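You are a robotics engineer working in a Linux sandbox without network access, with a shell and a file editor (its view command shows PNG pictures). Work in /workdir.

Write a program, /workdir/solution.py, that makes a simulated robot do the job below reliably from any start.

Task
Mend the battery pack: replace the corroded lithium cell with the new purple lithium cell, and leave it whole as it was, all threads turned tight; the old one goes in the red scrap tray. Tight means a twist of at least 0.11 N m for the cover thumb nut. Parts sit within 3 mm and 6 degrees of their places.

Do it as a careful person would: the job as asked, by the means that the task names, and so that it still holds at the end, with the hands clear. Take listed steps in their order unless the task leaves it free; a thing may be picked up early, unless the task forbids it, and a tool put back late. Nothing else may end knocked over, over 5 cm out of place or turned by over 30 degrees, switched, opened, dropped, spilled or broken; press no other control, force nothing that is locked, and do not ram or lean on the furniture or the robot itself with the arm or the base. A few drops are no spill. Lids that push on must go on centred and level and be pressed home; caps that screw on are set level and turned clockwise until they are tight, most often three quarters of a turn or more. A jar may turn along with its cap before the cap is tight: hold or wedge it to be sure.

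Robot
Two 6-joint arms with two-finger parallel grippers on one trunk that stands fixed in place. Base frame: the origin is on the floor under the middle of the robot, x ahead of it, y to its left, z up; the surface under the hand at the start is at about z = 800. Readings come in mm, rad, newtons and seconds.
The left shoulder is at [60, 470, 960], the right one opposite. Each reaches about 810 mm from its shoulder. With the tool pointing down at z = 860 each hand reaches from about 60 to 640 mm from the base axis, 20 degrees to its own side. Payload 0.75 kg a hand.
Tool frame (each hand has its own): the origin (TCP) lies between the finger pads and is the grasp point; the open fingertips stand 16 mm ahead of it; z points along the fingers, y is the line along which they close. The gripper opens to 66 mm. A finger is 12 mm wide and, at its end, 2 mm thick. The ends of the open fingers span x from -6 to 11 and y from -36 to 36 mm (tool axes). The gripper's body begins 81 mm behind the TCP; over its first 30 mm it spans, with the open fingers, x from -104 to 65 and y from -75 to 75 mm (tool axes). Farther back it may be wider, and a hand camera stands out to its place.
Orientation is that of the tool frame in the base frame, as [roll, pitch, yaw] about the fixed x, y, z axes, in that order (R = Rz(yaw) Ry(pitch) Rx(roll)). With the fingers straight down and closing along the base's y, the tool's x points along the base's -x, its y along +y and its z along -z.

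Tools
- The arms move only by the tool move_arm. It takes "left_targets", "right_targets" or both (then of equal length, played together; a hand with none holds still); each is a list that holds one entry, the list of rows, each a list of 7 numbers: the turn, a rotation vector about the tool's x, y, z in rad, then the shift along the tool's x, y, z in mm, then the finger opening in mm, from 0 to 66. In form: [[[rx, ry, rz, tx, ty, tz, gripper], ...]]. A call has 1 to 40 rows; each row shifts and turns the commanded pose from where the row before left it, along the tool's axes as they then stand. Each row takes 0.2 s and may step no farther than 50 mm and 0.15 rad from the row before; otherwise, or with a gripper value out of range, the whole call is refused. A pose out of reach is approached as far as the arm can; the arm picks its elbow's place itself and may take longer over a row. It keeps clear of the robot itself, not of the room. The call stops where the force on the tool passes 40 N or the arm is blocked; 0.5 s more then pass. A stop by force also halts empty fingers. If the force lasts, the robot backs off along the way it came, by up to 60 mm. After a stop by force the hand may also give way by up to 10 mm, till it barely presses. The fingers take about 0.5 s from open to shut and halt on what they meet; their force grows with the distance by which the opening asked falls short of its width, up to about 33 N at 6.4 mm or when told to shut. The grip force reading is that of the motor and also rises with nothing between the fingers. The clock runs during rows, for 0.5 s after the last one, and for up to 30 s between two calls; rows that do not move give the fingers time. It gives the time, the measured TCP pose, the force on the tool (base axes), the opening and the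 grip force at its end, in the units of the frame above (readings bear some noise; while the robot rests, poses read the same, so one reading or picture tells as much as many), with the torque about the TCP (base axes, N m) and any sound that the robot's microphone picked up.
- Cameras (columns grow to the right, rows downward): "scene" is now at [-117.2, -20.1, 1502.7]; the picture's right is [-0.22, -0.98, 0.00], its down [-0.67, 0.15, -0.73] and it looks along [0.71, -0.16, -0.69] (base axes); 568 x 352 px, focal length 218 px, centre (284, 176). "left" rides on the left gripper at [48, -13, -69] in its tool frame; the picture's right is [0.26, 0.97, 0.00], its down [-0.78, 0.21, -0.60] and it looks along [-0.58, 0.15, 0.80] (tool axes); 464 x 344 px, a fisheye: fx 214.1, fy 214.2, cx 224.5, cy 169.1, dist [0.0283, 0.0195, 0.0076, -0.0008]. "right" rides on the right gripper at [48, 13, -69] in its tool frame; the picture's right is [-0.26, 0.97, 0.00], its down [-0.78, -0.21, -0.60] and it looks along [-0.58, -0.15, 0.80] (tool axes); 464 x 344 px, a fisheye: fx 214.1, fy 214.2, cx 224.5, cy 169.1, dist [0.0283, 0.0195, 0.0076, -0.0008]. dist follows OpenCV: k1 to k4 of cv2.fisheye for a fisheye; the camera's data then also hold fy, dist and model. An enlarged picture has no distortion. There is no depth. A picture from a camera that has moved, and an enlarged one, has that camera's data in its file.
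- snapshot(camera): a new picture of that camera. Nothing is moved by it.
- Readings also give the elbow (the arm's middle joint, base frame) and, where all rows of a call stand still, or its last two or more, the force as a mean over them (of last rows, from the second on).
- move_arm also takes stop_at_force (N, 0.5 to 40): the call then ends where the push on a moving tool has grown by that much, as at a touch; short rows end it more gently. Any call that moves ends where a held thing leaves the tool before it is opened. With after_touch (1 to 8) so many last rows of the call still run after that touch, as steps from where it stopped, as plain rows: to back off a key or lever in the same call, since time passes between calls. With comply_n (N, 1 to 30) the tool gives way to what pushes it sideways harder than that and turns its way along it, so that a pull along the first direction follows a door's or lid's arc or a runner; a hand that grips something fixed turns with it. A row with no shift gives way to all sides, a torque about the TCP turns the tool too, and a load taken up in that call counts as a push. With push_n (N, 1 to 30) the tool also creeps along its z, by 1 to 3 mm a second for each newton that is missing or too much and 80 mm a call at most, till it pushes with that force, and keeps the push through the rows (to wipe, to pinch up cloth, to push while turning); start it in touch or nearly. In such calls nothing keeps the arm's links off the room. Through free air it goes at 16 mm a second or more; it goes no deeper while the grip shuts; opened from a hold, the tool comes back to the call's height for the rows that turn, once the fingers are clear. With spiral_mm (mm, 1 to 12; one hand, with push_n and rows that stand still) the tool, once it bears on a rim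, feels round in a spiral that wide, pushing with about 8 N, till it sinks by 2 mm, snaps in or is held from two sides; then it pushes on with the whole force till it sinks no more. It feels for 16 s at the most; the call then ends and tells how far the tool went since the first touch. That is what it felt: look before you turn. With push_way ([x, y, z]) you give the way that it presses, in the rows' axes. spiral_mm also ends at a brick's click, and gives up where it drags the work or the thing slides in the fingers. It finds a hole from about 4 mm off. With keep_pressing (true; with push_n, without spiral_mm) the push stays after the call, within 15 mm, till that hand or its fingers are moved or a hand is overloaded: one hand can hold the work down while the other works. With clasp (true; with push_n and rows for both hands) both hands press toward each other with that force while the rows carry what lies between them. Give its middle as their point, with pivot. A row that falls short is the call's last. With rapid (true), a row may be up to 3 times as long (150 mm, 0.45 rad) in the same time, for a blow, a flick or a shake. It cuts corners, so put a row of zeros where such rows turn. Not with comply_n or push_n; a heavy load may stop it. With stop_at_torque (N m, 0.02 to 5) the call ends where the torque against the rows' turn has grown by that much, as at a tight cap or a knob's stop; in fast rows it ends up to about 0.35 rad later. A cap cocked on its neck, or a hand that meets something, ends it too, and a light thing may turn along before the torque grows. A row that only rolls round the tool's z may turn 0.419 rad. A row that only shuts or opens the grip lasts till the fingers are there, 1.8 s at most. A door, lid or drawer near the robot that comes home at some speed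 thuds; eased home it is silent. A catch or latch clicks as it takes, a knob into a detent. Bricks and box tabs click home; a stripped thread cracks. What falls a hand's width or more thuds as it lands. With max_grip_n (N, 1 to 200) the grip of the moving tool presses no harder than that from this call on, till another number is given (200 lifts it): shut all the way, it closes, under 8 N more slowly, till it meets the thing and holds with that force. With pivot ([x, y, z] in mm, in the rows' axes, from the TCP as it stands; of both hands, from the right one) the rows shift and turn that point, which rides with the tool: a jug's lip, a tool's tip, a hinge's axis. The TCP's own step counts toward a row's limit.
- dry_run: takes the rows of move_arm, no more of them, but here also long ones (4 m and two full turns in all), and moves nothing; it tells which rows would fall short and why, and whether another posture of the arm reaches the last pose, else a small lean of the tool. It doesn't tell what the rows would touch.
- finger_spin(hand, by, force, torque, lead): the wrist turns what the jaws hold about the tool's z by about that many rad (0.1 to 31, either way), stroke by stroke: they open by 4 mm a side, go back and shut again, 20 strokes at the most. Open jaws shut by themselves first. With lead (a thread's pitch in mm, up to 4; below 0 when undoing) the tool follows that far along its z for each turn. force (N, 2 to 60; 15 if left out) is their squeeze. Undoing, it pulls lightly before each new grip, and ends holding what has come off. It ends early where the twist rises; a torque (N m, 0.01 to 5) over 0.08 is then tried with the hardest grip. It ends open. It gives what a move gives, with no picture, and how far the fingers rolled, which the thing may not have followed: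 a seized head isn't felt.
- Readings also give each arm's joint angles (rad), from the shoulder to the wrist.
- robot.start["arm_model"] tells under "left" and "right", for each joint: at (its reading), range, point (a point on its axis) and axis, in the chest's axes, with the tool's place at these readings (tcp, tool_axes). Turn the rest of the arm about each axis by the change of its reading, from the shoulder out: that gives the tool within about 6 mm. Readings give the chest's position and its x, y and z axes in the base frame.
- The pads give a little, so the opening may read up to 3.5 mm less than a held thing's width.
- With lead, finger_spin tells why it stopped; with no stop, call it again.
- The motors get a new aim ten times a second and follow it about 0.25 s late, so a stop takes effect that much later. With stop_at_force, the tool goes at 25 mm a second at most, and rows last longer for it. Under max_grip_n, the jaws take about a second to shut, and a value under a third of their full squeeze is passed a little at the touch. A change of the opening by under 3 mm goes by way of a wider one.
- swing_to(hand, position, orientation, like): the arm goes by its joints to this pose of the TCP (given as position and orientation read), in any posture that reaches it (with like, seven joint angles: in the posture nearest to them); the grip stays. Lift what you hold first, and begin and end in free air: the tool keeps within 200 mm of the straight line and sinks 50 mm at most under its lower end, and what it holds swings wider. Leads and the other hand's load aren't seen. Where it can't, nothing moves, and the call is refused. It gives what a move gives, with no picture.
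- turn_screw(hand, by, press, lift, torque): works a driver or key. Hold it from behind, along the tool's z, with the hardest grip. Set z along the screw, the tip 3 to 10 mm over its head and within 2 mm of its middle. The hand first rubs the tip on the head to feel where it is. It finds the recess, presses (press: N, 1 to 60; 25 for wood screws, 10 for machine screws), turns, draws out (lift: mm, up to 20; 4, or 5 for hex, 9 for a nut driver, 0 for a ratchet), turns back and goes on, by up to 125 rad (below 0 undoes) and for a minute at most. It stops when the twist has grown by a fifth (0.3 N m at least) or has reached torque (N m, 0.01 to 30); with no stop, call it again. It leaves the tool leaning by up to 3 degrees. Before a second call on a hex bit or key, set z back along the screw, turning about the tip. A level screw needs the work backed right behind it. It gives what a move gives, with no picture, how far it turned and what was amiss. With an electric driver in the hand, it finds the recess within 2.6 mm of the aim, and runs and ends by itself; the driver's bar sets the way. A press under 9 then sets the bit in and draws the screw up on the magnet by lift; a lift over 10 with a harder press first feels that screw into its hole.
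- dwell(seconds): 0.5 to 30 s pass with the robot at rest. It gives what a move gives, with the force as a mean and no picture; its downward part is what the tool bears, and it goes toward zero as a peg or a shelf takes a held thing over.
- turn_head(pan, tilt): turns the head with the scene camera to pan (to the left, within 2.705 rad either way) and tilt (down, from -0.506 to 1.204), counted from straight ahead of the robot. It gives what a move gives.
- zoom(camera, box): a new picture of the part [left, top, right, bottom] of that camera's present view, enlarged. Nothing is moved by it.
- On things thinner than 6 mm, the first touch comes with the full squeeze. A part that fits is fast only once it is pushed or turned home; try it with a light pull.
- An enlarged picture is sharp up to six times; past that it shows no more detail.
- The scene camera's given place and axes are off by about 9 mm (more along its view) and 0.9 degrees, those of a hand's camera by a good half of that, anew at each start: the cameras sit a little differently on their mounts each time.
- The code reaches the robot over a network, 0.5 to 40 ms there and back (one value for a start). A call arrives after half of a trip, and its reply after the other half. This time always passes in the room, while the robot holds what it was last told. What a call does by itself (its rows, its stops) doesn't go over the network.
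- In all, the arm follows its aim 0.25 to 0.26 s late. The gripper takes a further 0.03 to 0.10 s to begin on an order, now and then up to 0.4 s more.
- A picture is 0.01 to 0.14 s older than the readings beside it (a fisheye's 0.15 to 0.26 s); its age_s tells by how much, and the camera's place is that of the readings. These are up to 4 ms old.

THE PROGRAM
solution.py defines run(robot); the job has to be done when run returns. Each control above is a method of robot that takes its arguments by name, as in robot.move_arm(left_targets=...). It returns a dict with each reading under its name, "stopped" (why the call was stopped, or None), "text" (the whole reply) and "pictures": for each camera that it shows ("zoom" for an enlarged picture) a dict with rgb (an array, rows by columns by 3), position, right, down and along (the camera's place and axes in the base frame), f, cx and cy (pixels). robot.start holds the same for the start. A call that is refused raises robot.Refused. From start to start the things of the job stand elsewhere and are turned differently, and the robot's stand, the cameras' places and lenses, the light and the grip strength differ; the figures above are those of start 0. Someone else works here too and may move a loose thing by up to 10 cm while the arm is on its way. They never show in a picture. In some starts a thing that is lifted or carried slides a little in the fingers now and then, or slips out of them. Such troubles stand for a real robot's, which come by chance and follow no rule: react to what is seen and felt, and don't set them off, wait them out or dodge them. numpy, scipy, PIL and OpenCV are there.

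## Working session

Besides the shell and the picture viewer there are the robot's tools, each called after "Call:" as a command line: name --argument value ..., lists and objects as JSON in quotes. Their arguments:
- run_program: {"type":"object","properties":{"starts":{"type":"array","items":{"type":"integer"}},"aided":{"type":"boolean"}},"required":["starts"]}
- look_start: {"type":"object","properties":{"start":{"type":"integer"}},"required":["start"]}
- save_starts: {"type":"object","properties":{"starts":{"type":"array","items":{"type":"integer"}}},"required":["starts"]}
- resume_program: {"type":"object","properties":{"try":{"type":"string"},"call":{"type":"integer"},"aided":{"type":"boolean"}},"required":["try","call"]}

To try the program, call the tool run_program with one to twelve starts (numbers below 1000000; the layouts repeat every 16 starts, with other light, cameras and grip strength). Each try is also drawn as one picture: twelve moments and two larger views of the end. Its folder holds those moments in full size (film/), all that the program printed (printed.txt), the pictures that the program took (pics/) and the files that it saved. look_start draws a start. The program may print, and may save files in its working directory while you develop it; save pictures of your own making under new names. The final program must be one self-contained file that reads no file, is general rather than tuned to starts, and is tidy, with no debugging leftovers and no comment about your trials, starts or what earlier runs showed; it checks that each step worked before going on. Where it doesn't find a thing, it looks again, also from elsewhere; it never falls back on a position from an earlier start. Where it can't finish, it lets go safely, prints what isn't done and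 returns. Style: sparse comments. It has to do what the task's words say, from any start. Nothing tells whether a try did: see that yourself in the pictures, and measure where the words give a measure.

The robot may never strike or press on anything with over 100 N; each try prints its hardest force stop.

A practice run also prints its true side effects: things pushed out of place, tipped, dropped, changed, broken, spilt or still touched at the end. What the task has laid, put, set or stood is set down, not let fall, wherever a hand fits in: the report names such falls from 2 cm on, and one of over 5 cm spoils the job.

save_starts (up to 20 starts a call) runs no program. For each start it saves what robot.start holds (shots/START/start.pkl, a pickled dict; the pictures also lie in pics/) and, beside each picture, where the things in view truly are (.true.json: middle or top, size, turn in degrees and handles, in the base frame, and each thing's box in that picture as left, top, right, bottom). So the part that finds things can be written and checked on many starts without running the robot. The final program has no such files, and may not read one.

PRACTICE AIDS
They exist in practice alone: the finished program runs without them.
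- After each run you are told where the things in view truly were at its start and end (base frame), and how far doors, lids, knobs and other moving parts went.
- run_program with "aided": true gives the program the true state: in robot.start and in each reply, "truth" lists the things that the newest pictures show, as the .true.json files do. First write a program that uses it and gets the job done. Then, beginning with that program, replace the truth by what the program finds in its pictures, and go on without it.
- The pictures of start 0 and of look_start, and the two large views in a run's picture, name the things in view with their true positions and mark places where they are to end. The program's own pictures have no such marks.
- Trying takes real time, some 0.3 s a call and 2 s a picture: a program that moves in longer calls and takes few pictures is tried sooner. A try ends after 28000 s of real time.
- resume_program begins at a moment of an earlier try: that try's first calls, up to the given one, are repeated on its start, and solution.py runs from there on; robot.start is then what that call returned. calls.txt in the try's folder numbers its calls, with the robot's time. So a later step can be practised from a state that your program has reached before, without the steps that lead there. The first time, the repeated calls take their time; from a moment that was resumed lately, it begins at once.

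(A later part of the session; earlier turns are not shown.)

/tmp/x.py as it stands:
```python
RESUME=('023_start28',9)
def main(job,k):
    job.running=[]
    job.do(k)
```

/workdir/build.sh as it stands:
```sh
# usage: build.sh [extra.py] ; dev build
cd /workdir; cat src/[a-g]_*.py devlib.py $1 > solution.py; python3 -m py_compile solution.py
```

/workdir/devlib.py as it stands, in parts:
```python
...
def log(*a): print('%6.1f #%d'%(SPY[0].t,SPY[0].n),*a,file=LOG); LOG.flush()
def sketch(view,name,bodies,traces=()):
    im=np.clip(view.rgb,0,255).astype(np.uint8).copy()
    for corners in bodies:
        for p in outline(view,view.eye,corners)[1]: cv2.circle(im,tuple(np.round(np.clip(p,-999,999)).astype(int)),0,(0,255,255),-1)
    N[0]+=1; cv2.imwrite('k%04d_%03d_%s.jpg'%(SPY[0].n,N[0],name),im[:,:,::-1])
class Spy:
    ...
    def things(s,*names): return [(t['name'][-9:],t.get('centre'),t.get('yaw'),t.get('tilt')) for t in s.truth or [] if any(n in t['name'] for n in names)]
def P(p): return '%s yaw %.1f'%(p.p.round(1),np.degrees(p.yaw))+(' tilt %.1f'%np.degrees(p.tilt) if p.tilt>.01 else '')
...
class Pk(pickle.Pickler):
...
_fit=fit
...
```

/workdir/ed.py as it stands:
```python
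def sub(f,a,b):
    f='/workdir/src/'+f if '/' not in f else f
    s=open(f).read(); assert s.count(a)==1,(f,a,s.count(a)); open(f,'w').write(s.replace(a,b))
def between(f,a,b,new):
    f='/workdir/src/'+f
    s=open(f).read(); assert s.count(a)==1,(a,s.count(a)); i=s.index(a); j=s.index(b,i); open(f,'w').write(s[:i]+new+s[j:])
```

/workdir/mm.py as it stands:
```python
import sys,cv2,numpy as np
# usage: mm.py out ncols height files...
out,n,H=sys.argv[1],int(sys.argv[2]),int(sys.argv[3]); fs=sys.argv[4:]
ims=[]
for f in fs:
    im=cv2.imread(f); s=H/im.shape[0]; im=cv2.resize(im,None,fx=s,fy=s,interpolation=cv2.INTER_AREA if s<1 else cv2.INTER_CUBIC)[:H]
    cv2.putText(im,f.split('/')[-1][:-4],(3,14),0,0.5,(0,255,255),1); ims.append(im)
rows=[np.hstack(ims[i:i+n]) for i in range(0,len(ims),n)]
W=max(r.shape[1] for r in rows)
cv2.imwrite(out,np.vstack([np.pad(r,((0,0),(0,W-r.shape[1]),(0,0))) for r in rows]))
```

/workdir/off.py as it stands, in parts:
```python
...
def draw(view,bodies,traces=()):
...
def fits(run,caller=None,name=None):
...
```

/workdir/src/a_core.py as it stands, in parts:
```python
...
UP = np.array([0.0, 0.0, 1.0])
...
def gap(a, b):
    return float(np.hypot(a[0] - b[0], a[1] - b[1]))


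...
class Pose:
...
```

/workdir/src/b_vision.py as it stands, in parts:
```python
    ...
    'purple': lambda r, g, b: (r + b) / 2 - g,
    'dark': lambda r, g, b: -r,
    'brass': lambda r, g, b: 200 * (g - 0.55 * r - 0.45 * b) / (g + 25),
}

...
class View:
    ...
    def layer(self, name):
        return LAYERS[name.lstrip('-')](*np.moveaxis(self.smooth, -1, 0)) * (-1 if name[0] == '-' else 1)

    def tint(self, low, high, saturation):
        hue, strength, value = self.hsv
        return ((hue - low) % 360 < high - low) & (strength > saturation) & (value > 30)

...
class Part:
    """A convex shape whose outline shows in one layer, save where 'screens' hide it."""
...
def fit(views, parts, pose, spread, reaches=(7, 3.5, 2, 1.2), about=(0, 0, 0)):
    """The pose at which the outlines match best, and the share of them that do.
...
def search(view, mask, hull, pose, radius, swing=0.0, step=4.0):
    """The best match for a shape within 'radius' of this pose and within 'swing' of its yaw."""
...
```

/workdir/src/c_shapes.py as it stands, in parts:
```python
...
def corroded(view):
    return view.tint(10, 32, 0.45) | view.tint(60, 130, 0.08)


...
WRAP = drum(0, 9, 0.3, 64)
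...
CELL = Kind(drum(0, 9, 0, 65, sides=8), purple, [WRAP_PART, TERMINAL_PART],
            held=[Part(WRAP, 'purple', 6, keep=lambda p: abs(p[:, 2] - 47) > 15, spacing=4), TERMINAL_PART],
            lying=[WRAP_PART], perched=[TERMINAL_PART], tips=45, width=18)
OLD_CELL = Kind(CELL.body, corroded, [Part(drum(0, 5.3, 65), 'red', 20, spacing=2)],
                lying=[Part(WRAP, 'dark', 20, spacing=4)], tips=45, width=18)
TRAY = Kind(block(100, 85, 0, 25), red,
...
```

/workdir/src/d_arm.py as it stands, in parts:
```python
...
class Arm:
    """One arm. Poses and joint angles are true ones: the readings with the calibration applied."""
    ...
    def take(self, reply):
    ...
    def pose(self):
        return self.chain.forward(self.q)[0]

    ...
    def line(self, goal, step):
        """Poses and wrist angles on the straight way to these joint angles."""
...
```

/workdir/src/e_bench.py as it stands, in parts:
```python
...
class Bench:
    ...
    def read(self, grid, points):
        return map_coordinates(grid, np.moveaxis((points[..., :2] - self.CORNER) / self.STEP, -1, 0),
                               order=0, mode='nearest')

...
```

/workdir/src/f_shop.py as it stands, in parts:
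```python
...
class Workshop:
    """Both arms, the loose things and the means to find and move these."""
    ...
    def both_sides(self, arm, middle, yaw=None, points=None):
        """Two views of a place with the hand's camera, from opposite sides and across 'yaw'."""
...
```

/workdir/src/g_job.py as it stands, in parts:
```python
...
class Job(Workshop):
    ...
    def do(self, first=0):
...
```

```bash
cd /workdir && cat > x_drop.py <<'E'
# dev: emulate slips
DROPS={}
_go=Arm.go
def go(s,line,**o):
    t=s.load
    if t is not None and getattr(s,'travelling',False) and len(line)>3:
        key='%s/%d'%(t.name.split()[-1] if t.kind is not CELL else 'new',STEP[0])
        if key in DROPS:
            share,tilt=DROPS.pop(key)
            k=int(len(line)*share)
            if k: _go(s,line[:k],**o)
            mv=lambda rows:s.robot.move_arm(**{s.hand+'_targets':[rows]})
            w=min(66,t.kind.width+9)
            n=int(abs(tilt)/.14)+1
            if tilt: mv([[0,0,0,0,0,-8,0]]+[[0,tilt/n,0,0,0,0,0]]*n)
            log('DROP',key,share,tilt,P(s.pose*t.grip))
            mv([[0,0,0,0,0,0,w]]*3+[[0,0,0,0,0,-25,w]]*(t.kind.size[2]>40))
            mv([[0,-tilt/n,0,0,0,0,w]]*n)
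            r=mv([[0,0,0,0,0,0,0]]); r['stopped']='left the tool'
            s.take(r); log('NOT DROPPED'); return _go(s,line[k:],**o)
    return _go(s,line,**o)
Arm.go=go
_travel=Workshop.travel
def travel(s,arm,*a,**k):
    arm.travelling=True
    try: return _travel(s,arm,*a,**k)
    finally: arm.travelling=False
Workshop.travel=travel
STEP=[0]
_cp=checkpoint
def checkpoint(job,k): STEP[0]=k; _cp(job,k)
_rec=Job.recover
def recover(s):
    for a in s.arms: a.last_fit=None
    with open('trouble%d.pkl'%SPY[0].n,'wb') as f: Pk(f,2).dump((s,SPY[0].n))
    try: _rec(s)
    finally: log('TRUTH',SPY[0].things('case','lithium','contact','cover'))
Job.recover=recover
LAYOUT={0:(305,180,1122),2:(296,195,1094),4:(347,59,1028),8:(360,212,1029),10:(284,53,1050),11:(345,493,1096),12:(371,307,1051),13:(397,228,1029),14:(276,84,1081)}
def main(job,k):
    key=min(LAYOUT,key=lambda l:np.linalg.norm(np.array(LAYOUT[l])-SPY[0].start['left_position'])) if not RESUME else None
    DROPS.update(PLANS[key]); log('PLAN',key,DROPS)
    job.do(k)
E
cat > /tmp/x1.py <<'E'
PLANS={0:{'1/1':(.6,0),'cover/3':(.9,0),'board/4':(.7,0),'cell/5':(.8,.5),'new/6':(.2,.5),'2/10':(.9,0)},
 2:{'2/2':(0,0),'cover/3':(0,0),'board/4':(0,0),'cell/5':(0,0),'new/6':(.3,0),'board/7':(.2,0),'cover/8':(.2,0),'1/9':(.3,.5)},
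 4:{'1/1':(.9,.9),'2/2':(.25,0),'board/4':(.3,0),'cell/5':(.35,0),'new/6':(.9,0),'cover/8':(.6,0)},
 8:{'cell/5':(.6,0),'new/6':(.3,-.6),'board/7':(.8,0),'1/9':(.6,0),'2/10':(.7,0)}}
_sight=Workshop.sight
def sight(s,arm,thing):
    r=_sight(s,arm,thing)
    if thing.kind is CELL and thing.pose.lying:
        axis=thing.pose.R[:,2]
        for sign in (1,-1):
            for v in s.both_sides(arm,thing.middle+sign*77*axis,np.arctan2(axis[1],axis[0])+np.pi/2,thing.pose(CELL.body)):
                sketch(v,'ends',[]); fit([v],CELL.lying,thing.pose,[1,1,1,.01,.01,.01])
    return r
Workshop.sight=sight
E
cat x_drop.py /tmp/x1.py > /tmp/x.py && sh build.sh /tmp/x.py
```

```text
(no output)
```

Call:
run_program --starts '[48,50,52,56]' --aided true

```text
start 48: the program crashed; ended at 422 s after 354 calls; force stops 0; side effects: pack cell old is still touched; picture: runs/033_start48/film.png
truly, at the start (base frame, mm): battery case middle [356.0, 79.0, 849.0], turned -86.0 degrees; purple lithium cell middle [330.0, -83.0, 832.0], turned 130.0 degrees; orange battery cover middle [356.0, 79.0, 865.0], turned -86.0 degrees; cover thumb nut middle [353.0, 125.0, 894.0], turned -86.0 degrees; cover thumb nut middle [360.0, 32.0, 894.0], turned -86.0 degrees; red scrap tray top [421.0, -153.0, 804.0], turned -9.0 degrees; red scrap tray middle [421.0, -153.0, 812.0], turned -9.0 degrees; parts scale tare button middle [524.0, 75.0, 819.0], slid to -0.0 (shut 0.0, open 2.0); purple spare board middle [495.0, 295.0, 804.0], turned -113.0 degrees; pliers middle [581.0, 229.0, 807.0], turned 2.0 degrees; silver rechargeable cell middle [540.0, 330.0, 807.0], turned 169.0 degrees; parts scale middle [610.0, 130.0, 809.0], turned -90.0 degrees; blue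 rechargeable cell middle [570.0, 330.0, 807.0], turned 174.0 degrees; steel parts dish middle [570.0, -100.0, 821.0], turned -90.0 degrees; green rechargeable cell middle [600.0, 330.0, 807.0], turned -180.0 degrees; flux pen middle [604.0, 387.0, 807.0], turned -97.0 degrees
truly, at the end (base frame, mm): battery case middle [363.0, 90.0, 849.0], turned -74.0 degrees; purple lithium cell middle [356.0, 113.0, 838.0], turned -74.0 degrees; purple lithium cell middle [330.0, -83.0, 832.0], turned 130.0 degrees; purple lithium cell middle [369.0, 67.0, 838.0], turned -74.0 degrees; blue contact board middle [350.0, 445.0, 807.0], turned 0.0 degrees; orange battery cover middle [355.0, 320.0, 823.0], turned 0.0 degrees; cover thumb nut middle [404.0, 232.0, 805.0], turned 113.0 degrees; cover thumb nut middle [324.0, 230.0, 805.0], turned 158.0 degrees; corroded lithium cell middle [360.0, 92.0, 921.0], turned -75.0 degrees; red scrap tray top [421.0, -153.0, 804.0], turned -9.0 degrees; parts scale tare button middle [524.0, 75.0, 819.0], slid to -0.0 (shut 0.0, open 2.0); purple spare board middle [495.0, 295.0, 804.0], turned -113.0 degrees; parts scale middle [610.0, 130.0, 809.0], turned -90.0 degrees; red scrap tray middle [421.0, -153.0, 812.0], turned -9.0 degrees; pliers middle [581.0, 229.0, 807.0], turned 2.0 degrees; steel parts dish middle [570.0, -100.0, 821.0], turned -90.0 degrees
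truly, parts that move: parts scale tare button slides from 0 (shut) to 2 (open) mm: -0 at the start, -0 to -0 on the way, -0 at the end
Traceback (most recent call last):
  File "solution.py", line 1807, in run
    else: main(Job(robot),0)
          ~~~~^^^^^^^^^^^^^^
  File "solution.py", line 1853, in main
    job.do(k)
    ~~~~~~^^^
  File "solution.py", line 1729, in do
    if not any((not tries or self.attempt(name, self.recover)) and self.attempt(name, action)
           ~~~^^^^^^^^^^^^^^^^^^^^^^^^^^^^^^^^^^^^^^^^^^^^^^^^^^^^^^^^^^^^^^^^^^^^^^^^^^^^^^^
  File "solution.py", line 1729, in <genexpr>
    if not any((not tries or self.attempt(name, self.recover)) and self.attempt(name, action)
                                                                   ~~~~~~~~~~~~^^^^^^^^^^^^^^
  File "solution.py", line 1711, in attempt
    action()
    ~~~~~~^^
  File "solution.py", line 1579, in scrap
    self.put(self.arm, goal)
    ~~~~~~~~^^^^^^^^^^^^^^^^
  File "solution.py", line 1201, in put
    self.travel(arm, arm.joints(goal * thing.grip.inv()))
    ~~~~~~~~~~~^^^^^^^^^^^^^^^^^^^^^^^^^^^^^^^^^^^^^^^^^^
  File "solution.py", line 1836, in travel
    try: return _travel(s,arm,*a,**k)
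                ~~~~~~~^^^^^^^^^^^^^^
  File "solution.py", line 1148, in travel
    arm.lift(heights[0] - arm.pose.p[2], 16)
    ~~~~~~~~^^^^^^^^^^^^^^^^^^^^^^^^^^^^^^^^
  File "solution.py", line 645, in lift
    self.go([(self.pose.moved(UP * z), self.q[5]) for z in heights], **options)
    ~~~~~~~^^^^^^^^^^^^^^^^^^^^^^^^^^^^^^^^^^^^^^^^^^^^^^^^^^^^^^^^^^^^^^^^^^^^
  File "solution.py", line 1827, in go
    mv([[0,0,0,0,0,0,w]]*3+[[0,0,0,0,0,-25,w]]*(t.kind.size[2]>40))
                           ~~~~~~~~~~~~~~~~~~~^^~~~~~~~~~~~~~~~~~~
TypeError: can't multiply sequence by non-int of type 'numpy.bool'

start 50: the program crashed; ended at 309 s after 262 calls; force stops 0; side effects: pack nut is still touched; picture: runs/033_start50/film.png
truly, at the start (base frame, mm): battery case middle [417.0, 147.0, 849.0], turned -126.0 degrees; purple lithium cell middle [450.0, 44.0, 832.0], turned -66.0 degrees; orange battery cover middle [417.0, 147.0, 865.0], turned -126.0 degrees; cover thumb nut middle [445.0, 185.0, 894.0], turned -126.0 degrees; cover thumb nut middle [390.0, 109.0, 894.0], turned -126.0 degrees; red scrap tray top [410.0, -65.0, 804.0], turned -90.0 degrees; red scrap tray middle [410.0, -65.0, 812.0], turned -90.0 degrees; steel parts dish middle [670.0, 0.0, 821.0], turned -90.0 degrees; parts scale tare button middle [624.0, 175.0, 819.0], slid to -0.0 (shut 0.0, open 2.0); purple spare board middle [595.0, 395.0, 804.0], turned -113.0 degrees
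truly, at the end (base frame, mm): battery case middle [416.0, 147.0, 849.0], turned -124.0 degrees; purple lithium cell middle [450.0, 44.0, 832.0], turned -66.0 degrees; blue contact board middle [416.0, 147.0, 878.0], turned -124.0 degrees; orange battery cover middle [415.0, 148.0, 865.0], turned -124.0 degrees; cover thumb nut middle [384.0, 288.0, 805.0], turned 91.0 degrees; cover thumb nut middle [386.0, 111.0, 922.0], turned -88.0 degrees; red scrap tray top [410.0, -65.0, 804.0], turned -90.0 degrees; red scrap tray middle [410.0, -65.0, 812.0], turned -90.0 degrees; parts scale tare button middle [624.0, 175.0, 819.0], slid to -0.0 (shut 0.0, open 2.0); steel parts dish middle [670.0, 0.0, 821.0], turned -90.0 degrees; parts scale middle [710.0, 230.0, 809.0], turned -90.0 degrees; purple spare board middle [595.0, 395.0, 804.0], turned -113.0 degrees; pliers middle [681.0, 328.0, 807.0], turned 2.0 degrees; silver rechargeable cell middle [640.0, 430.0, 807.0], turned 169.0 degrees; blue rechargeable cell middle [670.0, 430.0, 807.0], turned 174.0 degrees
truly, parts that move: parts scale tare button slides from 0 (shut) to 2 (open) mm: -0 at the start, -0 to -0 on the way, -0 at the end
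Traceback (most recent call last):
  File "solution.py", line 1807, in run
    else: main(Job(robot),0)
          ~~~~^^^^^^^^^^^^^^
  File "solution.py", line 1853, in main
    job.do(k)
    ~~~~~~^^^
  File "solution.py", line 1729, in do
    if not any((not tries or self.attempt(name, self.recover)) and self.attempt(name, action)
           ~~~^^^^^^^^^^^^^^^^^^^^^^^^^^^^^^^^^^^^^^^^^^^^^^^^^^^^^^^^^^^^^^^^^^^^^^^^^^^^^^^
  File "solution.py", line 1729, in <genexpr>
    if not any((not tries or self.attempt(name, self.recover)) and self.attempt(name, action)
                                                                   ~~~~~~~~~~~~^^^^^^^^^^^^^^
  File "solution.py", line 1711, in attempt
    action()
    ~~~~~~^^
  File "solution.py", line 1396, in unscrew
    return self.put(arm, goal)
           ~~~~~~~~^^^^^^^^^^^
  File "solution.py", line 1201, in put
    self.travel(arm, arm.joints(goal * thing.grip.inv()))
    ~~~~~~~~~~~^^^^^^^^^^^^^^^^^^^^^^^^^^^^^^^^^^^^^^^^^^
  File "solution.py", line 1836, in travel
    try: return _travel(s,arm,*a,**k)
                ~~~~~~~^^^^^^^^^^^^^^
  File "solution.py", line 1149, in travel
    arm.go([(Pose(at(pose.p, z), pose.R), roll) for (pose, roll), z in zip(line[1:], heights[1:])])
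    ~~~~~~^^^^^^^^^^^^^^^^^^^^^^^^^^^^^^^^^^^^^^^^^^^^^^^^^^^^^^^^^^^^^^^^^^^^^^^^^^^^^^^^^^^^^^^^^
  File "solution.py", line 1827, in go
    mv([[0,0,0,0,0,0,w]]*3+[[0,0,0,0,0,-25,w]]*(t.kind.size[2]>40))
                           ~~~~~~~~~~~~~~~~~~~^^~~~~~~~~~~~~~~~~~~
TypeError: can't multiply sequence by non-int of type 'numpy.bool'

start 52: the program crashed; ended at 0 s after 0 calls; force stops 0; side effects: none; picture: runs/033_start52/film.png
truly, at the start (base frame, mm): battery case middle [419.0, -77.0, 849.0], turned -99.0 degrees; purple lithium cell middle [388.0, -175.0, 832.0], turned -150.0 degrees; orange battery cover middle [419.0, -77.0, 865.0], turned -99.0 degrees; cover thumb nut middle [426.0, -31.0, 894.0], turned -99.0 degrees; cover thumb nut middle [412.0, -124.0, 894.0], turned -99.0 degrees; red scrap tray top [310.0, -165.0, 804.0], turned -90.0 degrees; red scrap tray middle [310.0, -165.0, 812.0], turned -90.0 degrees; parts scale tare button middle [524.0, 75.0, 819.0], slid to -0.0 (shut 0.0, open 2.0); steel parts dish middle [570.0, -100.0, 821.0], turned -90.0 degrees; parts scale middle [610.0, 130.0, 809.0], turned -90.0 degrees; purple spare board middle [495.0, 295.0, 804.0], turned -113.0 degrees; pliers middle [581.0, 229.0, 807.0], turned 2.0 degrees
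truly, at the end (base frame, mm): battery case middle [419.0, -77.0, 849.0], turned -99.0 degrees; purple lithium cell middle [388.0, -175.0, 832.0], turned -150.0 degrees; orange battery cover middle [419.0, -77.0, 865.0], turned -99.0 degrees; cover thumb nut middle [426.0, -31.0, 894.0], turned -99.0 degrees; cover thumb nut middle [412.0, -124.0, 894.0], turned -99.0 degrees; red scrap tray top [310.0, -165.0, 804.0], turned -90.0 degrees; red scrap tray middle [310.0, -165.0, 812.0], turned -90.0 degrees; parts scale tare button middle [524.0, 75.0, 819.0], slid to -0.0 (shut 0.0, open 2.0); steel parts dish middle [570.0, -100.0, 821.0], turned -90.0 degrees; parts scale middle [610.0, 130.0, 809.0], turned -90.0 degrees; purple spare board middle [495.0, 295.0, 804.0], turned -113.0 degrees; pliers middle [581.0, 229.0, 807.0], turned 2.0 degrees
truly, parts that move: parts scale tare button slides from 0 (shut) to 2 (open) mm: -0 at the start, -0 to -0 on the way, -0 at the end
Traceback (most recent call last):
  File "solution.py", line 1807, in run
    else: main(Job(robot),0)
          ~~~~^^^^^^^^^^^^^^
  File "solution.py", line 1852, in main
    DROPS.update(PLANS[key]); log('PLAN',key,DROPS)
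                 ~~~~~^^^^^
KeyError: 10

start 56: the program crashed; ended at 316 s after 268 calls; force stops 0; side effects: pack nut is still touched; picture: runs/033_start56/film.png
truly, at the start (base frame, mm): battery case middle [369.0, 48.0, 849.0], turned -110.0 degrees; purple lithium cell middle [462.0, 64.0, 832.0], turned 10.0 degrees; orange battery cover middle [369.0, 48.0, 865.0], turned -110.0 degrees; cover thumb nut middle [384.0, 92.0, 894.0], turned -110.0 degrees; cover thumb nut middle [353.0, 3.0, 894.0], turned -110.0 degrees; red scrap tray top [310.0, -165.0, 804.0], turned -90.0 degrees; red scrap tray middle [310.0, -165.0, 812.0], turned -90.0 degrees; steel parts dish middle [570.0, -100.0, 821.0], turned -90.0 degrees; parts scale tare button middle [524.0, 75.0, 819.0], slid to -0.0 (shut 0.0, open 2.0); purple spare board middle [495.0, 295.0, 804.0], turned -113.0 degrees; pliers middle [581.0, 229.0, 807.0], turned 2.0 degrees; silver rechargeable cell middle [540.0, 330.0, 807.0], turned 169.0 degrees; parts scale middle [610.0, 130.0, 809.0], turned -90.0 degrees; blue rechargeable cell middle [570.0, 330.0, 807.0], turned 174.0 degrees; green rechargeable cell middle [600.0, 330.0, 807.0], turned 180.0 degrees; flux pen middle [604.0, 387.0, 807.0], turned -97.0 degrees
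truly, at the end (base frame, mm): battery case middle [361.0, 51.0, 849.0], turned -110.0 degrees; purple lithium cell middle [462.0, 64.0, 832.0], turned 10.0 degrees; blue contact board middle [361.0, 50.0, 878.0], turned -110.0 degrees; orange battery cover middle [361.0, 50.0, 865.0], turned -110.0 degrees; cover thumb nut middle [287.0, 164.0, 805.0], turned 113.0 degrees; cover thumb nut middle [344.0, 8.0, 919.0], turned -98.0 degrees; red scrap tray top [310.0, -165.0, 804.0], turned -90.0 degrees; red scrap tray middle [310.0, -165.0, 812.0], turned -90.0 degrees; parts scale tare button middle [524.0, 75.0, 819.0], slid to -0.0 (shut 0.0, open 2.0); steel parts dish middle [570.0, -100.0, 821.0], turned -90.0 degrees; parts scale middle [610.0, 130.0, 809.0], turned -90.0 degrees; pliers middle [581.0, 229.0, 807.0], turned 2.0 degrees; purple spare board middle [495.0, 295.0, 804.0], turned -113.0 degrees; silver rechargeable cell middle [540.0, 330.0, 807.0], turned 169.0 degrees; blue rechargeable cell middle [570.0, 330.0, 807.0], turned 174.0 degrees; green rechargeable cell middle [600.0, 330.0, 807.0], turned 180.0 degrees
truly, parts that move: parts scale tare button slides from 0 (shut) to 2 (open) mm: -0 at the start, -0 to -0 on the way, -0 at the end
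Traceback (most recent call last):
  File "solution.py", line 1807, in run
    else: main(Job(robot),0)
          ~~~~^^^^^^^^^^^^^^
  File "solution.py", line 1853, in main
    job.do(k)
    ~~~~~~^^^
  File "solution.py", line 1729, in do
    if not any((not tries or self.attempt(name, self.recover)) and self.attempt(name, action)
           ~~~^^^^^^^^^^^^^^^^^^^^^^^^^^^^^^^^^^^^^^^^^^^^^^^^^^^^^^^^^^^^^^^^^^^^^^^^^^^^^^^
  File "solution.py", line 1729, in <genexpr>
    if not any((not tries or self.attempt(name, self.recover)) and self.attempt(name, action)
                                                                   ~~~~~~~~~~~~^^^^^^^^^^^^^^
  File "solution.py", line 1711, in attempt
    action()
    ~~~~~~^^
  File "solution.py", line 1396, in unscrew
    return self.put(arm, goal)
           ~~~~~~~~^^^^^^^^^^^
  File "solution.py", line 1201, in put
    self.travel(arm, arm.joints(goal * thing.grip.inv()))
    ~~~~~~~~~~~^^^^^^^^^^^^^^^^^^^^^^^^^^^^^^^^^^^^^^^^^^
  File "solution.py", line 1836, in travel
    try: return _travel(s,arm,*a,**k)
                ~~~~~~~^^^^^^^^^^^^^^
  File "solution.py", line 1149, in travel
    arm.go([(Pose(at(pose.p, z), pose.R), roll) for (pose, roll), z in zip(line[1:], heights[1:])])
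    ~~~~~~^^^^^^^^^^^^^^^^^^^^^^^^^^^^^^^^^^^^^^^^^^^^^^^^^^^^^^^^^^^^^^^^^^^^^^^^^^^^^^^^^^^^^^^^^
  File "solution.py", line 1827, in go
    mv([[0,0,0,0,0,0,w]]*3+[[0,0,0,0,0,-25,w]]*(t.kind.size[2]>40))
                           ~~~~~~~~~~~~~~~~~~~^^~~~~~~~~~~~~~~~~~~
TypeError: can't multiply sequence by non-int of type 'numpy.bool'
```

```bash
cd /workdir && python3 - <<'E'
from ed import *
f='/workdir/x_drop.py'
sub(f,"*(t.kind.size[2]>40))","*int(t.kind.size[2]>40))")
sub(f,"and len(line)>3:","and len(line):")
sub(f,"        if key in DROPS:","        if key in DROPS and (DROPS[key][0]==0 or gap(line[-1][0].p,s.pose.p)>30):")
sub(f,"LAYOUT={0:(305,180,1122),2:(296,195,1094),4:(347,59,1028),8:(360,212,1029),10:(284,53,1050),11:(345,493,1096),12:(371,307,1051),13:(397,228,1029),14:(276,84,1081)}","LAYOUT={0:(356,79),2:(417,147),4:(419,-77),8:(369,48),9:(318,51),11:(300,198),12:(322,161)}")
sub(f,"np.linalg.norm(np.array(LAYOUT[l])-SPY[0].start['left_position']))","gap(LAYOUT[l],SPY[0].things('case')[0][1]))")
E
grep CHECKPOINT runs/033_start48/log.txt | cut -c1-60; grep -h "PLAN\|TROUBLE" runs/033*/log.txt | cut -c1-200; python3 sum.py 033 | tail -25
cat > /tmp/x2.py <<'E'
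RESUME=('033_start48',5)
PLANS[None]={'cell/5':(.8,.5),'new/6':(.2,.5)}
_steps=Job.steps
Job.steps=lambda s:_steps(s)[:7]
E
cat x_drop.py /tmp/x1.py /tmp/x2.py > /tmp/x.py && sh build.sh /tmp/x.py
```

```text
   0.0 #0 CHECKPOINT 0 call 0 cpu 1 [('tery case', [356.0, 7
  34.9 #36 CHECKPOINT 1 call 36 cpu 3 [('tery case', [356.0,
 180.2 #156 CHECKPOINT 2 call 156 cpu 6 [('tery case', [354.
 323.6 #274 CHECKPOINT 3 call 274 cpu 9 [('tery case', [365.
 360.8 #303 CHECKPOINT 4 call 303 cpu 10 [('tery case', [365
 396.6 #333 CHECKPOINT 5 call 333 cpu 11 [('tery case', [364
   0.0 #0 PLAN 8 {'cell/5': (0.6, 0), 'new/6': (0.3, -0.6), 'board/7': (0.8, 0), '1/9': (0.6, 0), '2/10': (0.7, 0)}
   0.0 #0 PLAN 2 {'2/2': (0, 0), 'cover/3': (0, 0), 'board/4': (0, 0), 'cell/5': (0, 0), 'new/6': (0.3, 0), 'board/7': (0.2, 0), 'cover/8': (0.2, 0), '1/9': (0.3, 0.5)}
    DROPS.update(PLANS[key]); log('PLAN',key,DROPS)
   0.0 #0 PLAN 2 {'2/2': (0, 0), 'cover/3': (0, 0), 'board/4': (0, 0), 'cell/5': (0, 0), 'new/6': (0.3, 0), 'board/7': (0.2, 0), 'cover/8': (0.2, 0), '1/9': (0.3, 0.5)}
    if not any((not tries or self.attempt(name, self.recover)) and self.attempt(name, action)
    if not any((not tries or self.attempt(name, self.recover)) and self.attempt(name, action)
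TypeError: can't multiply sequence by non-int of type 'numpy.bool'
    
== 033_start52
   0.0 #0 Traceback (most recent call last):
KeyError: 10
    
== 033_start56
 177.8 #153 regard thumb nut 1 share 0.51 [-0.81  0.23 -0.48] [-0.15  0.68 -0.04] grip [ 0.81  0.23 18.48]
 315.9 #268 Traceback (most recent call last):
    if not any((not tries or self.attempt(name, self.recover)) and self.attempt(name, action)
    if not any((not tries or self.attempt(name, self.recover)) and self.attempt(name, action)
TypeError: can't multiply sequence by non-int of type 'numpy.bool'
    
calibrated                   n   3 [0.86 0.86 0.87 0.87]
confirm the pack             n   3 [1. 1. 1. 1.]
grasp miss                   n   3 [0.5  0.51 0.53 0.7 ]
put height                   n   6 [-2.1  -1.9  -1.25  0.8 ]
regard the contact board     n   1 [1. 1. 1. 1.]
regard the cover             n   1 [0.98 0.98 0.98 0.98]
regard thumb nut             n   4 [0.51 0.58 0.76 0.8 ]
risen                        n   6 [0.  0.  0.2 1. ]
sight the pack               n   9 [0.83 0.86 0.88 0.89]
watch share                  n  48 [0.99 1.   1.   1.  ]
```

Call:
resume_program --try "033_start48" --call 333 --aided true

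```text
start 48: the program ran to its end; ended at 875 s after 399 calls; force stops 0; side effects: pack cell old was dropped, not set down; picture: runs/034_start48/film.png
truly, at the start (base frame, mm): battery case middle [356.0, 79.0, 849.0], turned -86.0 degrees; purple lithium cell middle [330.0, -83.0, 832.0], turned 130.0 degrees; orange battery cover middle [356.0, 79.0, 865.0], turned -86.0 degrees; cover thumb nut middle [353.0, 125.0, 894.0], turned -86.0 degrees; cover thumb nut middle [360.0, 32.0, 894.0], turned -86.0 degrees; red scrap tray top [421.0, -153.0, 804.0], turned -9.0 degrees; red scrap tray middle [421.0, -153.0, 812.0], turned -9.0 degrees; parts scale tare button middle [524.0, 75.0, 819.0], slid to -0.0 (shut 0.0, open 2.0); purple spare board middle [495.0, 295.0, 804.0], turned -113.0 degrees; pliers middle [581.0, 229.0, 807.0], turned 2.0 degrees; silver rechargeable cell middle [540.0, 330.0, 807.0], turned 169.0 degrees; parts scale middle [610.0, 130.0, 809.0], turned -90.0 degrees; blue rechargeable cell middle [570.0, 330.0, 807.0], turned 174.0 degrees; steel parts dish middle [570.0, -100.0, 821.0], turned -90.0 degrees; green rechargeable cell middle [600.0, 330.0, 807.0], turned -180.0 degrees; flux pen middle [604.0, 387.0, 807.0], turned -97.0 degrees
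truly, at the end (base frame, mm): battery case middle [363.0, 90.0, 849.0], turned -74.0 degrees; purple lithium cell middle [357.0, 113.0, 838.0], turned -75.0 degrees; purple lithium cell middle [330.0, -83.0, 832.0], turned 130.0 degrees; purple lithium cell middle [369.0, 67.0, 838.0], turned -75.0 degrees; blue contact board middle [350.0, 445.0, 807.0], turned 0.0 degrees; orange battery cover middle [355.0, 320.0, 823.0], turned 0.0 degrees; cover thumb nut middle [404.0, 232.0, 805.0], turned 113.0 degrees; cover thumb nut middle [324.0, 230.0, 805.0], turned 158.0 degrees; corroded lithium cell middle [301.0, -15.0, 809.0], turned -160.0 degrees; red scrap tray top [421.0, -153.0, 804.0], turned -9.0 degrees; purple spare board middle [495.0, 295.0, 804.0], turned -113.0 degrees; red scrap tray middle [421.0, -153.0, 812.0], turned -9.0 degrees; wing nut middle [508.0, 535.0, 807.0], turned -50.0 degrees; silver rechargeable cell middle [540.0, 330.0, 807.0], turned 169.0 degrees; circuit board with a cold joint middle [550.0, 470.0, 806.0], turned -84.0 degrees; large washer middle [503.0, 575.0, 801.0], turned -10.0 degrees
truly, parts that move: parts scale tare button slides from 0 (shut) to 2 (open) mm: -0 at the start, -0 to -0 on the way, -0 at the end
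putting the corroded cell in the scrap tray: the corroded cell left the fingers
putting the corroded cell in the scrap tray: the corroded cell was not found
putting the corroded cell in the scrap tray: the corroded cell was not found
putting the corroded cell in the scrap tray: the corroded cell was not found
putting the corroded cell in the scrap tray: the corroded cell was not found
putting the corroded cell in the scrap tray: the corroded cell was not found
not done: putting the corroded cell in the scrap tray, putting in the new cell
```

```bash
cd /workdir; R=runs/034_start48; grep -v "shows\|TRUTH" $R/log.txt | cut -c1-170 | head -50; ls $R | head -40 | tr '\n' ' '
```

```text
 396.6 #333 PLAN None {'cell/5': (0.8, 0.5), 'new/6': (0.2, 0.5)}
 396.6 #333 CHECKPOINT 5 call 333 cpu 1 [('tery case', [364.0, 88.0, 849.0], -74.0, 0), ('hium cell', [330.0, -83.0, 832.0], 130.0, 0), ('ery cover', [355.0, 320.0, 823.0
 396.6 #333 == putting the corroded cell in the scrap tray
 400.5 #336 survey the pack [377.7  88.9 800.7] yaw -74.5 the scrap tray [ 429.1 -152.9  801.7] yaw -10.5 the new cell [341.4 -82.7 799.8] yaw -0.5 the cover [370.3 322.5
 409.3 #343 sight left the pack [377.3  89.6 799.6] yaw -74.5 share [0.83 0.83 0.83] moved [-0.37  0.73 -1.04]
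 409.3 #343 purple [(np.float64(1.0), 24.0), (np.float64(0.0), 0.0), (np.float64(0.859375), -24.0)]
 414.3 #347 confirm the pack 1.00 [0.19 0.26 0.32]
 417.9 #350 grasp the corroded cell miss [-0.65 -0.22  0.26] q [ 0.91  0.57  1.39  0.    1.18 -0.39] lean 0.00
 426.9 #356       NOTE move_arm None ['left hand out of reach, approached as far as the arm can: row 4 (row 4: the arm is stretched; short by 1.0 mm and 0.105 rad)']
 426.9 #356 DROP cell/5 0.8 0.5 [307.6  -2.3 859.4] yaw -69.4
 428.2 #357       NOTE move_arm None ['left hand out of reach, approached as far as the arm can: row 4 (row 4: the arm is stretched; short by 22.0 mm and 0.0 rad)']
 430.5 #359 TROUBLE putting the corroded cell in the scrap tray the corroded cell left the fingers
 437.4 #365 survey the pack [377.3  89.6 799.6] yaw -74.5 the scrap tray [ 429.1 -152.9  801.7] yaw -10.5 the new cell [341.4 -82.7 799.8] yaw -0.5 the cover [370.3 322.5
 446.8 #372 sight left the corroded cell [320.1 -29.2 787.4] yaw -69.1 share [0.1  0.15 0.13] moved [ 10.33 -15.18 -12.63]
 453.8 #380    seek the corroded cell 0.31 0.31 [322.7 -25.7 799.7] yaw -69.3
 453.8 #380    seek the corroded cell 0.27 0.42 [311.5  -2.9 809.4] yaw 74.9 tilt 90.0
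 453.8 #380    seek the corroded cell 0.27 0.25 [309.5 -38.2 799.7] yaw -69.4
 453.8 #380    seek the corroded cell 0.38 0.25 [519.1 167.6 807.3] yaw -68.0 tilt 90.0
 461.6 #387 sight left the corroded cell [515.2 144.4 809. ] yaw -74.0 tilt 90.0 share [0.08 0.06 0.08] moved [ -3.93 -23.15   1.72]
 469.3 #394 sight left the corroded cell [301.8  17.3 808.5] yaw -66.5 tilt 89.8 share [0.27 0.21 0.39] moved [-9.7  20.13 -0.93]
 475.3 #401 sight left the corroded cell [314.  -40.3 798.4] yaw -67.9 share [0.11 0.18 0.12] moved [ -8.72 -14.59  -1.3 ]
 481.8 #404 survey the pack [377.3  89.6 799.6] yaw -74.5 the scrap tray [ 429.1 -152.9  801.7] yaw -10.5 the new cell [341.4 -82.7 799.8] yaw -0.5 the cover [370.3 322.5
 481.8 #404    seek the corroded cell 0.28 0.45 [525.1 159.9 807.1] yaw 125.4 tilt 90.0
 491.0 #411 sight left the corroded cell [519.2 162.4 806.5] yaw -63.7 tilt 90.0 share [0.08 0.06 0.05] moved [-5.88  2.48 -0.59]
 498.7 #419    seek the corroded cell 0.48 0.12 [538.1 164.2 808.7] yaw 93.7 tilt 90.0
 505.6 #426 sight left the corroded cell [519.6 152.5 810.5] yaw 117.1 tilt 90.0 share [0.06 0.06 0.06] moved [-18.47 -11.77   1.81]
 519.0 #435 TROUBLE putting the corroded cell in the scrap tray the corroded cell was not found
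 524.4 #438 survey the pack [377.3  89.6 799.6] yaw -74.5 the scrap tray [ 429.1 -152.9  801.7] yaw -10.5 the new cell [341.4 -82.7 799.8] yaw -0.5 the cover [370.3 322.5
 533.7 #445 sight left the corroded cell [320.4 -29.9 786.1] yaw -70.1 share [0.09 0.19 0.13] moved [ 10.6  -15.82 -13.92]
 540.6 #453    seek the corroded cell 0.28 0.25 [322.5 -25.4 799.9] yaw -69.3
 540.6 #453    seek the corroded cell 0.28 0.41 [314.6 -13.1 809.1] yaw 89.1 tilt 90.0
 540.6 #453    seek the corroded cell 0.28 0.38 [308.3 -38.2 799.8] yaw -69.1
 540.6 #453    seek the corroded cell 0.44 0.70 [521.  167.6 806.5] yaw -110.4 tilt 90.0
 548.4 #460 sight left the corroded cell [522.8 168.5 816.2] yaw 63.9 tilt 90.0 share [0.41 0.04 0.07] moved [1.75 0.84 9.69]
 555.9 #467 sight left the corroded cell [303.4  13.8 808.4] yaw 113.0 tilt 90.1 share [0.13 0.37 0.4 ] moved [-11.21  26.97  -0.75]
 562.0 #474 sight left the corroded cell [308.8 -37.2 797. ] yaw -65.6 share [0.16 0.08 0.14] moved [ 0.44  0.99 -2.81]
 568.9 #477 survey the pack [377.3  89.6 799.6] yaw -74.5 the scrap tray [ 429.1 -152.9  801.7] yaw -10.5 the new cell [341.4 -82.7 799.8] yaw -0.5 the cover [370.3 322.5
 568.9 #477    seek the corroded cell 0.33 0.45 [525.1 159.8 807.1] yaw 135.8 tilt 90.0
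 578.1 #484 sight left the corroded cell [519.1 162.6 807.2] yaw -66.4 tilt 90.0 share [0.07 0.05 0.05] moved [-5.99  2.71  0.08]
 585.6 #492    seek the corroded cell 0.46 0.12 [537.4 172.1 809. ] yaw -81.4 tilt 90.0
 592.8 #499 sight left the corroded cell [537.9 181.2 811.6] yaw -89.9 tilt 90.0 share [0.09 0.06 0.04] moved [0.5  9.04 2.61]
 606.1 #508 TROUBLE putting the corroded cell in the scrap tray the corroded cell was not found
 611.5 #511 survey the pack [377.3  89.6 799.6] yaw -74.5 the scrap tray [ 429.1 -152.9  801.7] yaw -10.5 the new cell [341.4 -82.7 799.8] yaw -0.5 the cover [370.3 322.5
 620.8 #518 sight left the corroded cell [310.7 -38.1 799.7] yaw -68.8 share [0.09 0.16 0.14] moved [  0.9  -24.03  -0.27]
 627.8 #526    seek the corroded cell 0.29 0.31 [322.7 -25.6 799.9] yaw -69.3
 627.8 #526    seek the corroded cell 0.31 0.48 [311.1  -3.  809.4] yaw 83.2 tilt 90.0
 627.8 #526    seek the corroded cell 0.30 0.44 [310.7 -38.  799.5] yaw -70.1
 627.8 #526    seek the corroded cell 0.46 0.35 [523.  167.6 807.5] yaw -72.8 tilt 90.0
 635.7 #533 sight left the corroded cell [517.1 150.  808.7] yaw 157.5 tilt 90.0 share [0.06 0.07 0.06] moved [ -5.87 -17.67   1.25]
 643.3 #540 sight left the corroded cell [302.   17.8 807.4] yaw 112.7 tilt 90.2 share [0.17 0.39 0.48] moved [-9.12 20.8  -1.95]
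calls.txt film film.png fits.pkl k0336_001_survey.jpg k0343_002_sight.jpg k0343_003_sight.jpg k0347_004_confirm.jpg k0365_005_survey.jpg k0372_006_sight.jpg k0372_007_sight.jpg k0387_008_sight.jpg k0387_009_sight.jpg k0394_010_sight.jpg k0394_011_sight.jpg k0401_012_sight.jpg k0401_013_sight.jpg k0404_014_survey.jpg k0411_015_sight.jpg k0411_016_sight.jpg k0426_017_sight.jpg k0426_018_sight.jpg k0438_019_survey.jpg k0445_020_sight.jpg k0445_021_sight.jpg k0460_022_sight.jpg k0460_023_sight.jpg k0467_024_sight.jpg k0467_025_sight.jpg k0474_026_sight.jpg k0474_027_sight.jpg k0477_028_survey.jpg k0484_029_sight.jpg k0484_030_sight.jpg k0499_031_sight.jpg k0499_032_sight.jpg k0511_033_survey.jpg k0518_034_sight.jpg k0518_035_sight.jpg k0533_036_sight.jpg 
```

```bash
cd /workdir && R=runs/034_start48; python3 mm.py /tmp/a.png 3 420 $R/k0372* $R/k0394* $R/k0365* $R/k0460_022*
```

```text
(no output)
```

View /tmp/a.png

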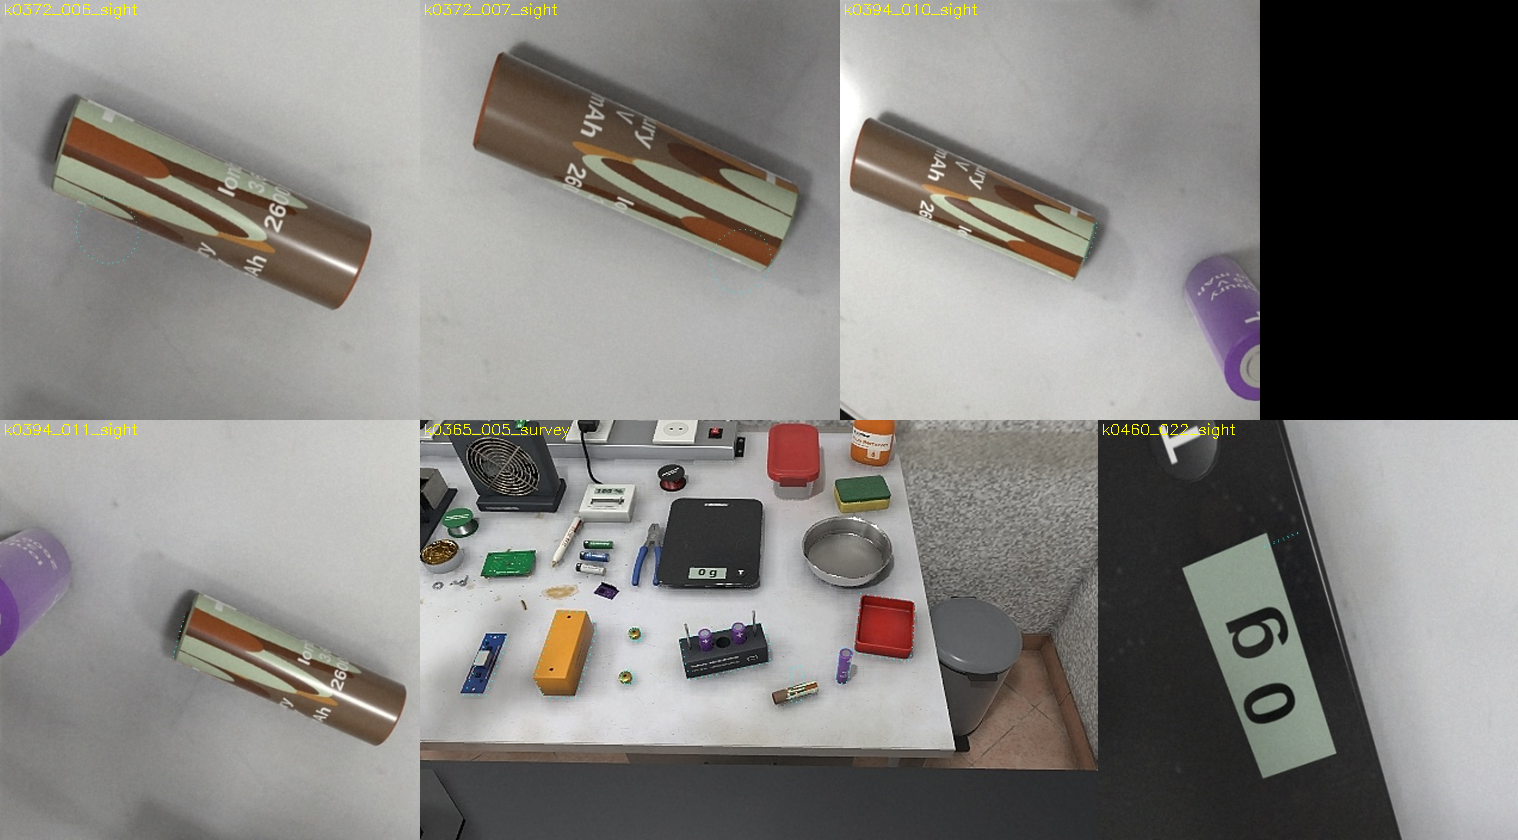

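```bash
cd /workdir && cat > /tmp/e8.py <<'E'
import sys; sys.path.insert(0,'/workdir')
from ed import *
sub('b_vision.py',"""    'dark': lambda r, g, b: -r,
""","""    'dark': lambda r, g, b: -r,
    'tan': lambda r, g, b: np.clip(200 * (g - b) / (g + 25), 0, 22),
""")
sub('c_shapes.py',"view.tint(10, 32, 0.45) | view.tint(60, 130, 0.08)","view.tint(10, 130, 0.09)")
sub('c_shapes.py',"lying=[Part(WRAP, 'dark', 20, spacing=4)]","lying=[Part(WRAP, 'tan', 9, spacing=4)]")
E
python3 /tmp/e8.py; cat > /tmp/q.py <<'E'
exec(open('/workdir/off.py').read())
ims=[]
seen=set()
for r in fits('034_start48',('sight','seek')):
    if r.n in (372,394,380,404) and (r.n,r.views[0].key) not in seen and (r.name.startswith('OLD')):
        for v in r.views:
            if (r.n,v.key) in seen: continue
            seen.add((r.n,v.key))
            t=time.time()
            pose,score=search(v,corroded(v)&(v.hidden==0),OLD_CELL.hull,Pose([310,-15,800])*OLD_CELL.toppled,100,np.pi/2)
            p2,sh=_fit([v],OLD_CELL.lying,pose,[2,5,5,.1,.003,.003],about=UP*32)
            print(r.n,'%.2f %.2f'%(score,sh),p2(UP*32.5),p2.R[:,2],'%.1fs'%(time.time()-t))
            a=draw(v,[p2(WRAP)]); m=np.dstack([corroded(v)*255,v.layer('tan')*10,v.layer('tan')*10]).astype(np.uint8)
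            ims.append(cv2.resize(np.vstack([a,m]),(int(300*a.shape[1]/a.shape[0]),600)))
cv2.imwrite('/tmp/a.png',np.hstack(ims)[:,:2400])
E
python3 /tmp/q.py
```

```text
372 0.44 0.12 [298.23   6.28 814.59] [0.94 0.34 0.  ] 0.1s
372 0.58 0.15 [311.59  11.8  813.8 ] [ 0.93  0.37 -0.  ] 0.1s
380 0.35 0.48 [216.22 -56.2  808.82] [0.05 1.   0.  ] 0.2s
380 0.38 0.50 [206.82  63.56 809.  ] [-0.01  1.    0.  ] 0.2s
394 0.47 0.08 [311.34  11.95 812.38] [ 0.91  0.42 -0.  ] 0.1s
394 0.47 0.11 [301.91  -1.25 809.  ] [ 0.6 -0.8 -0. ] 0.1s
404 0.36 0.27 [ 204.75 -112.02  809.06] [ 0.24 -0.97 -0.  ] 0.1s
```

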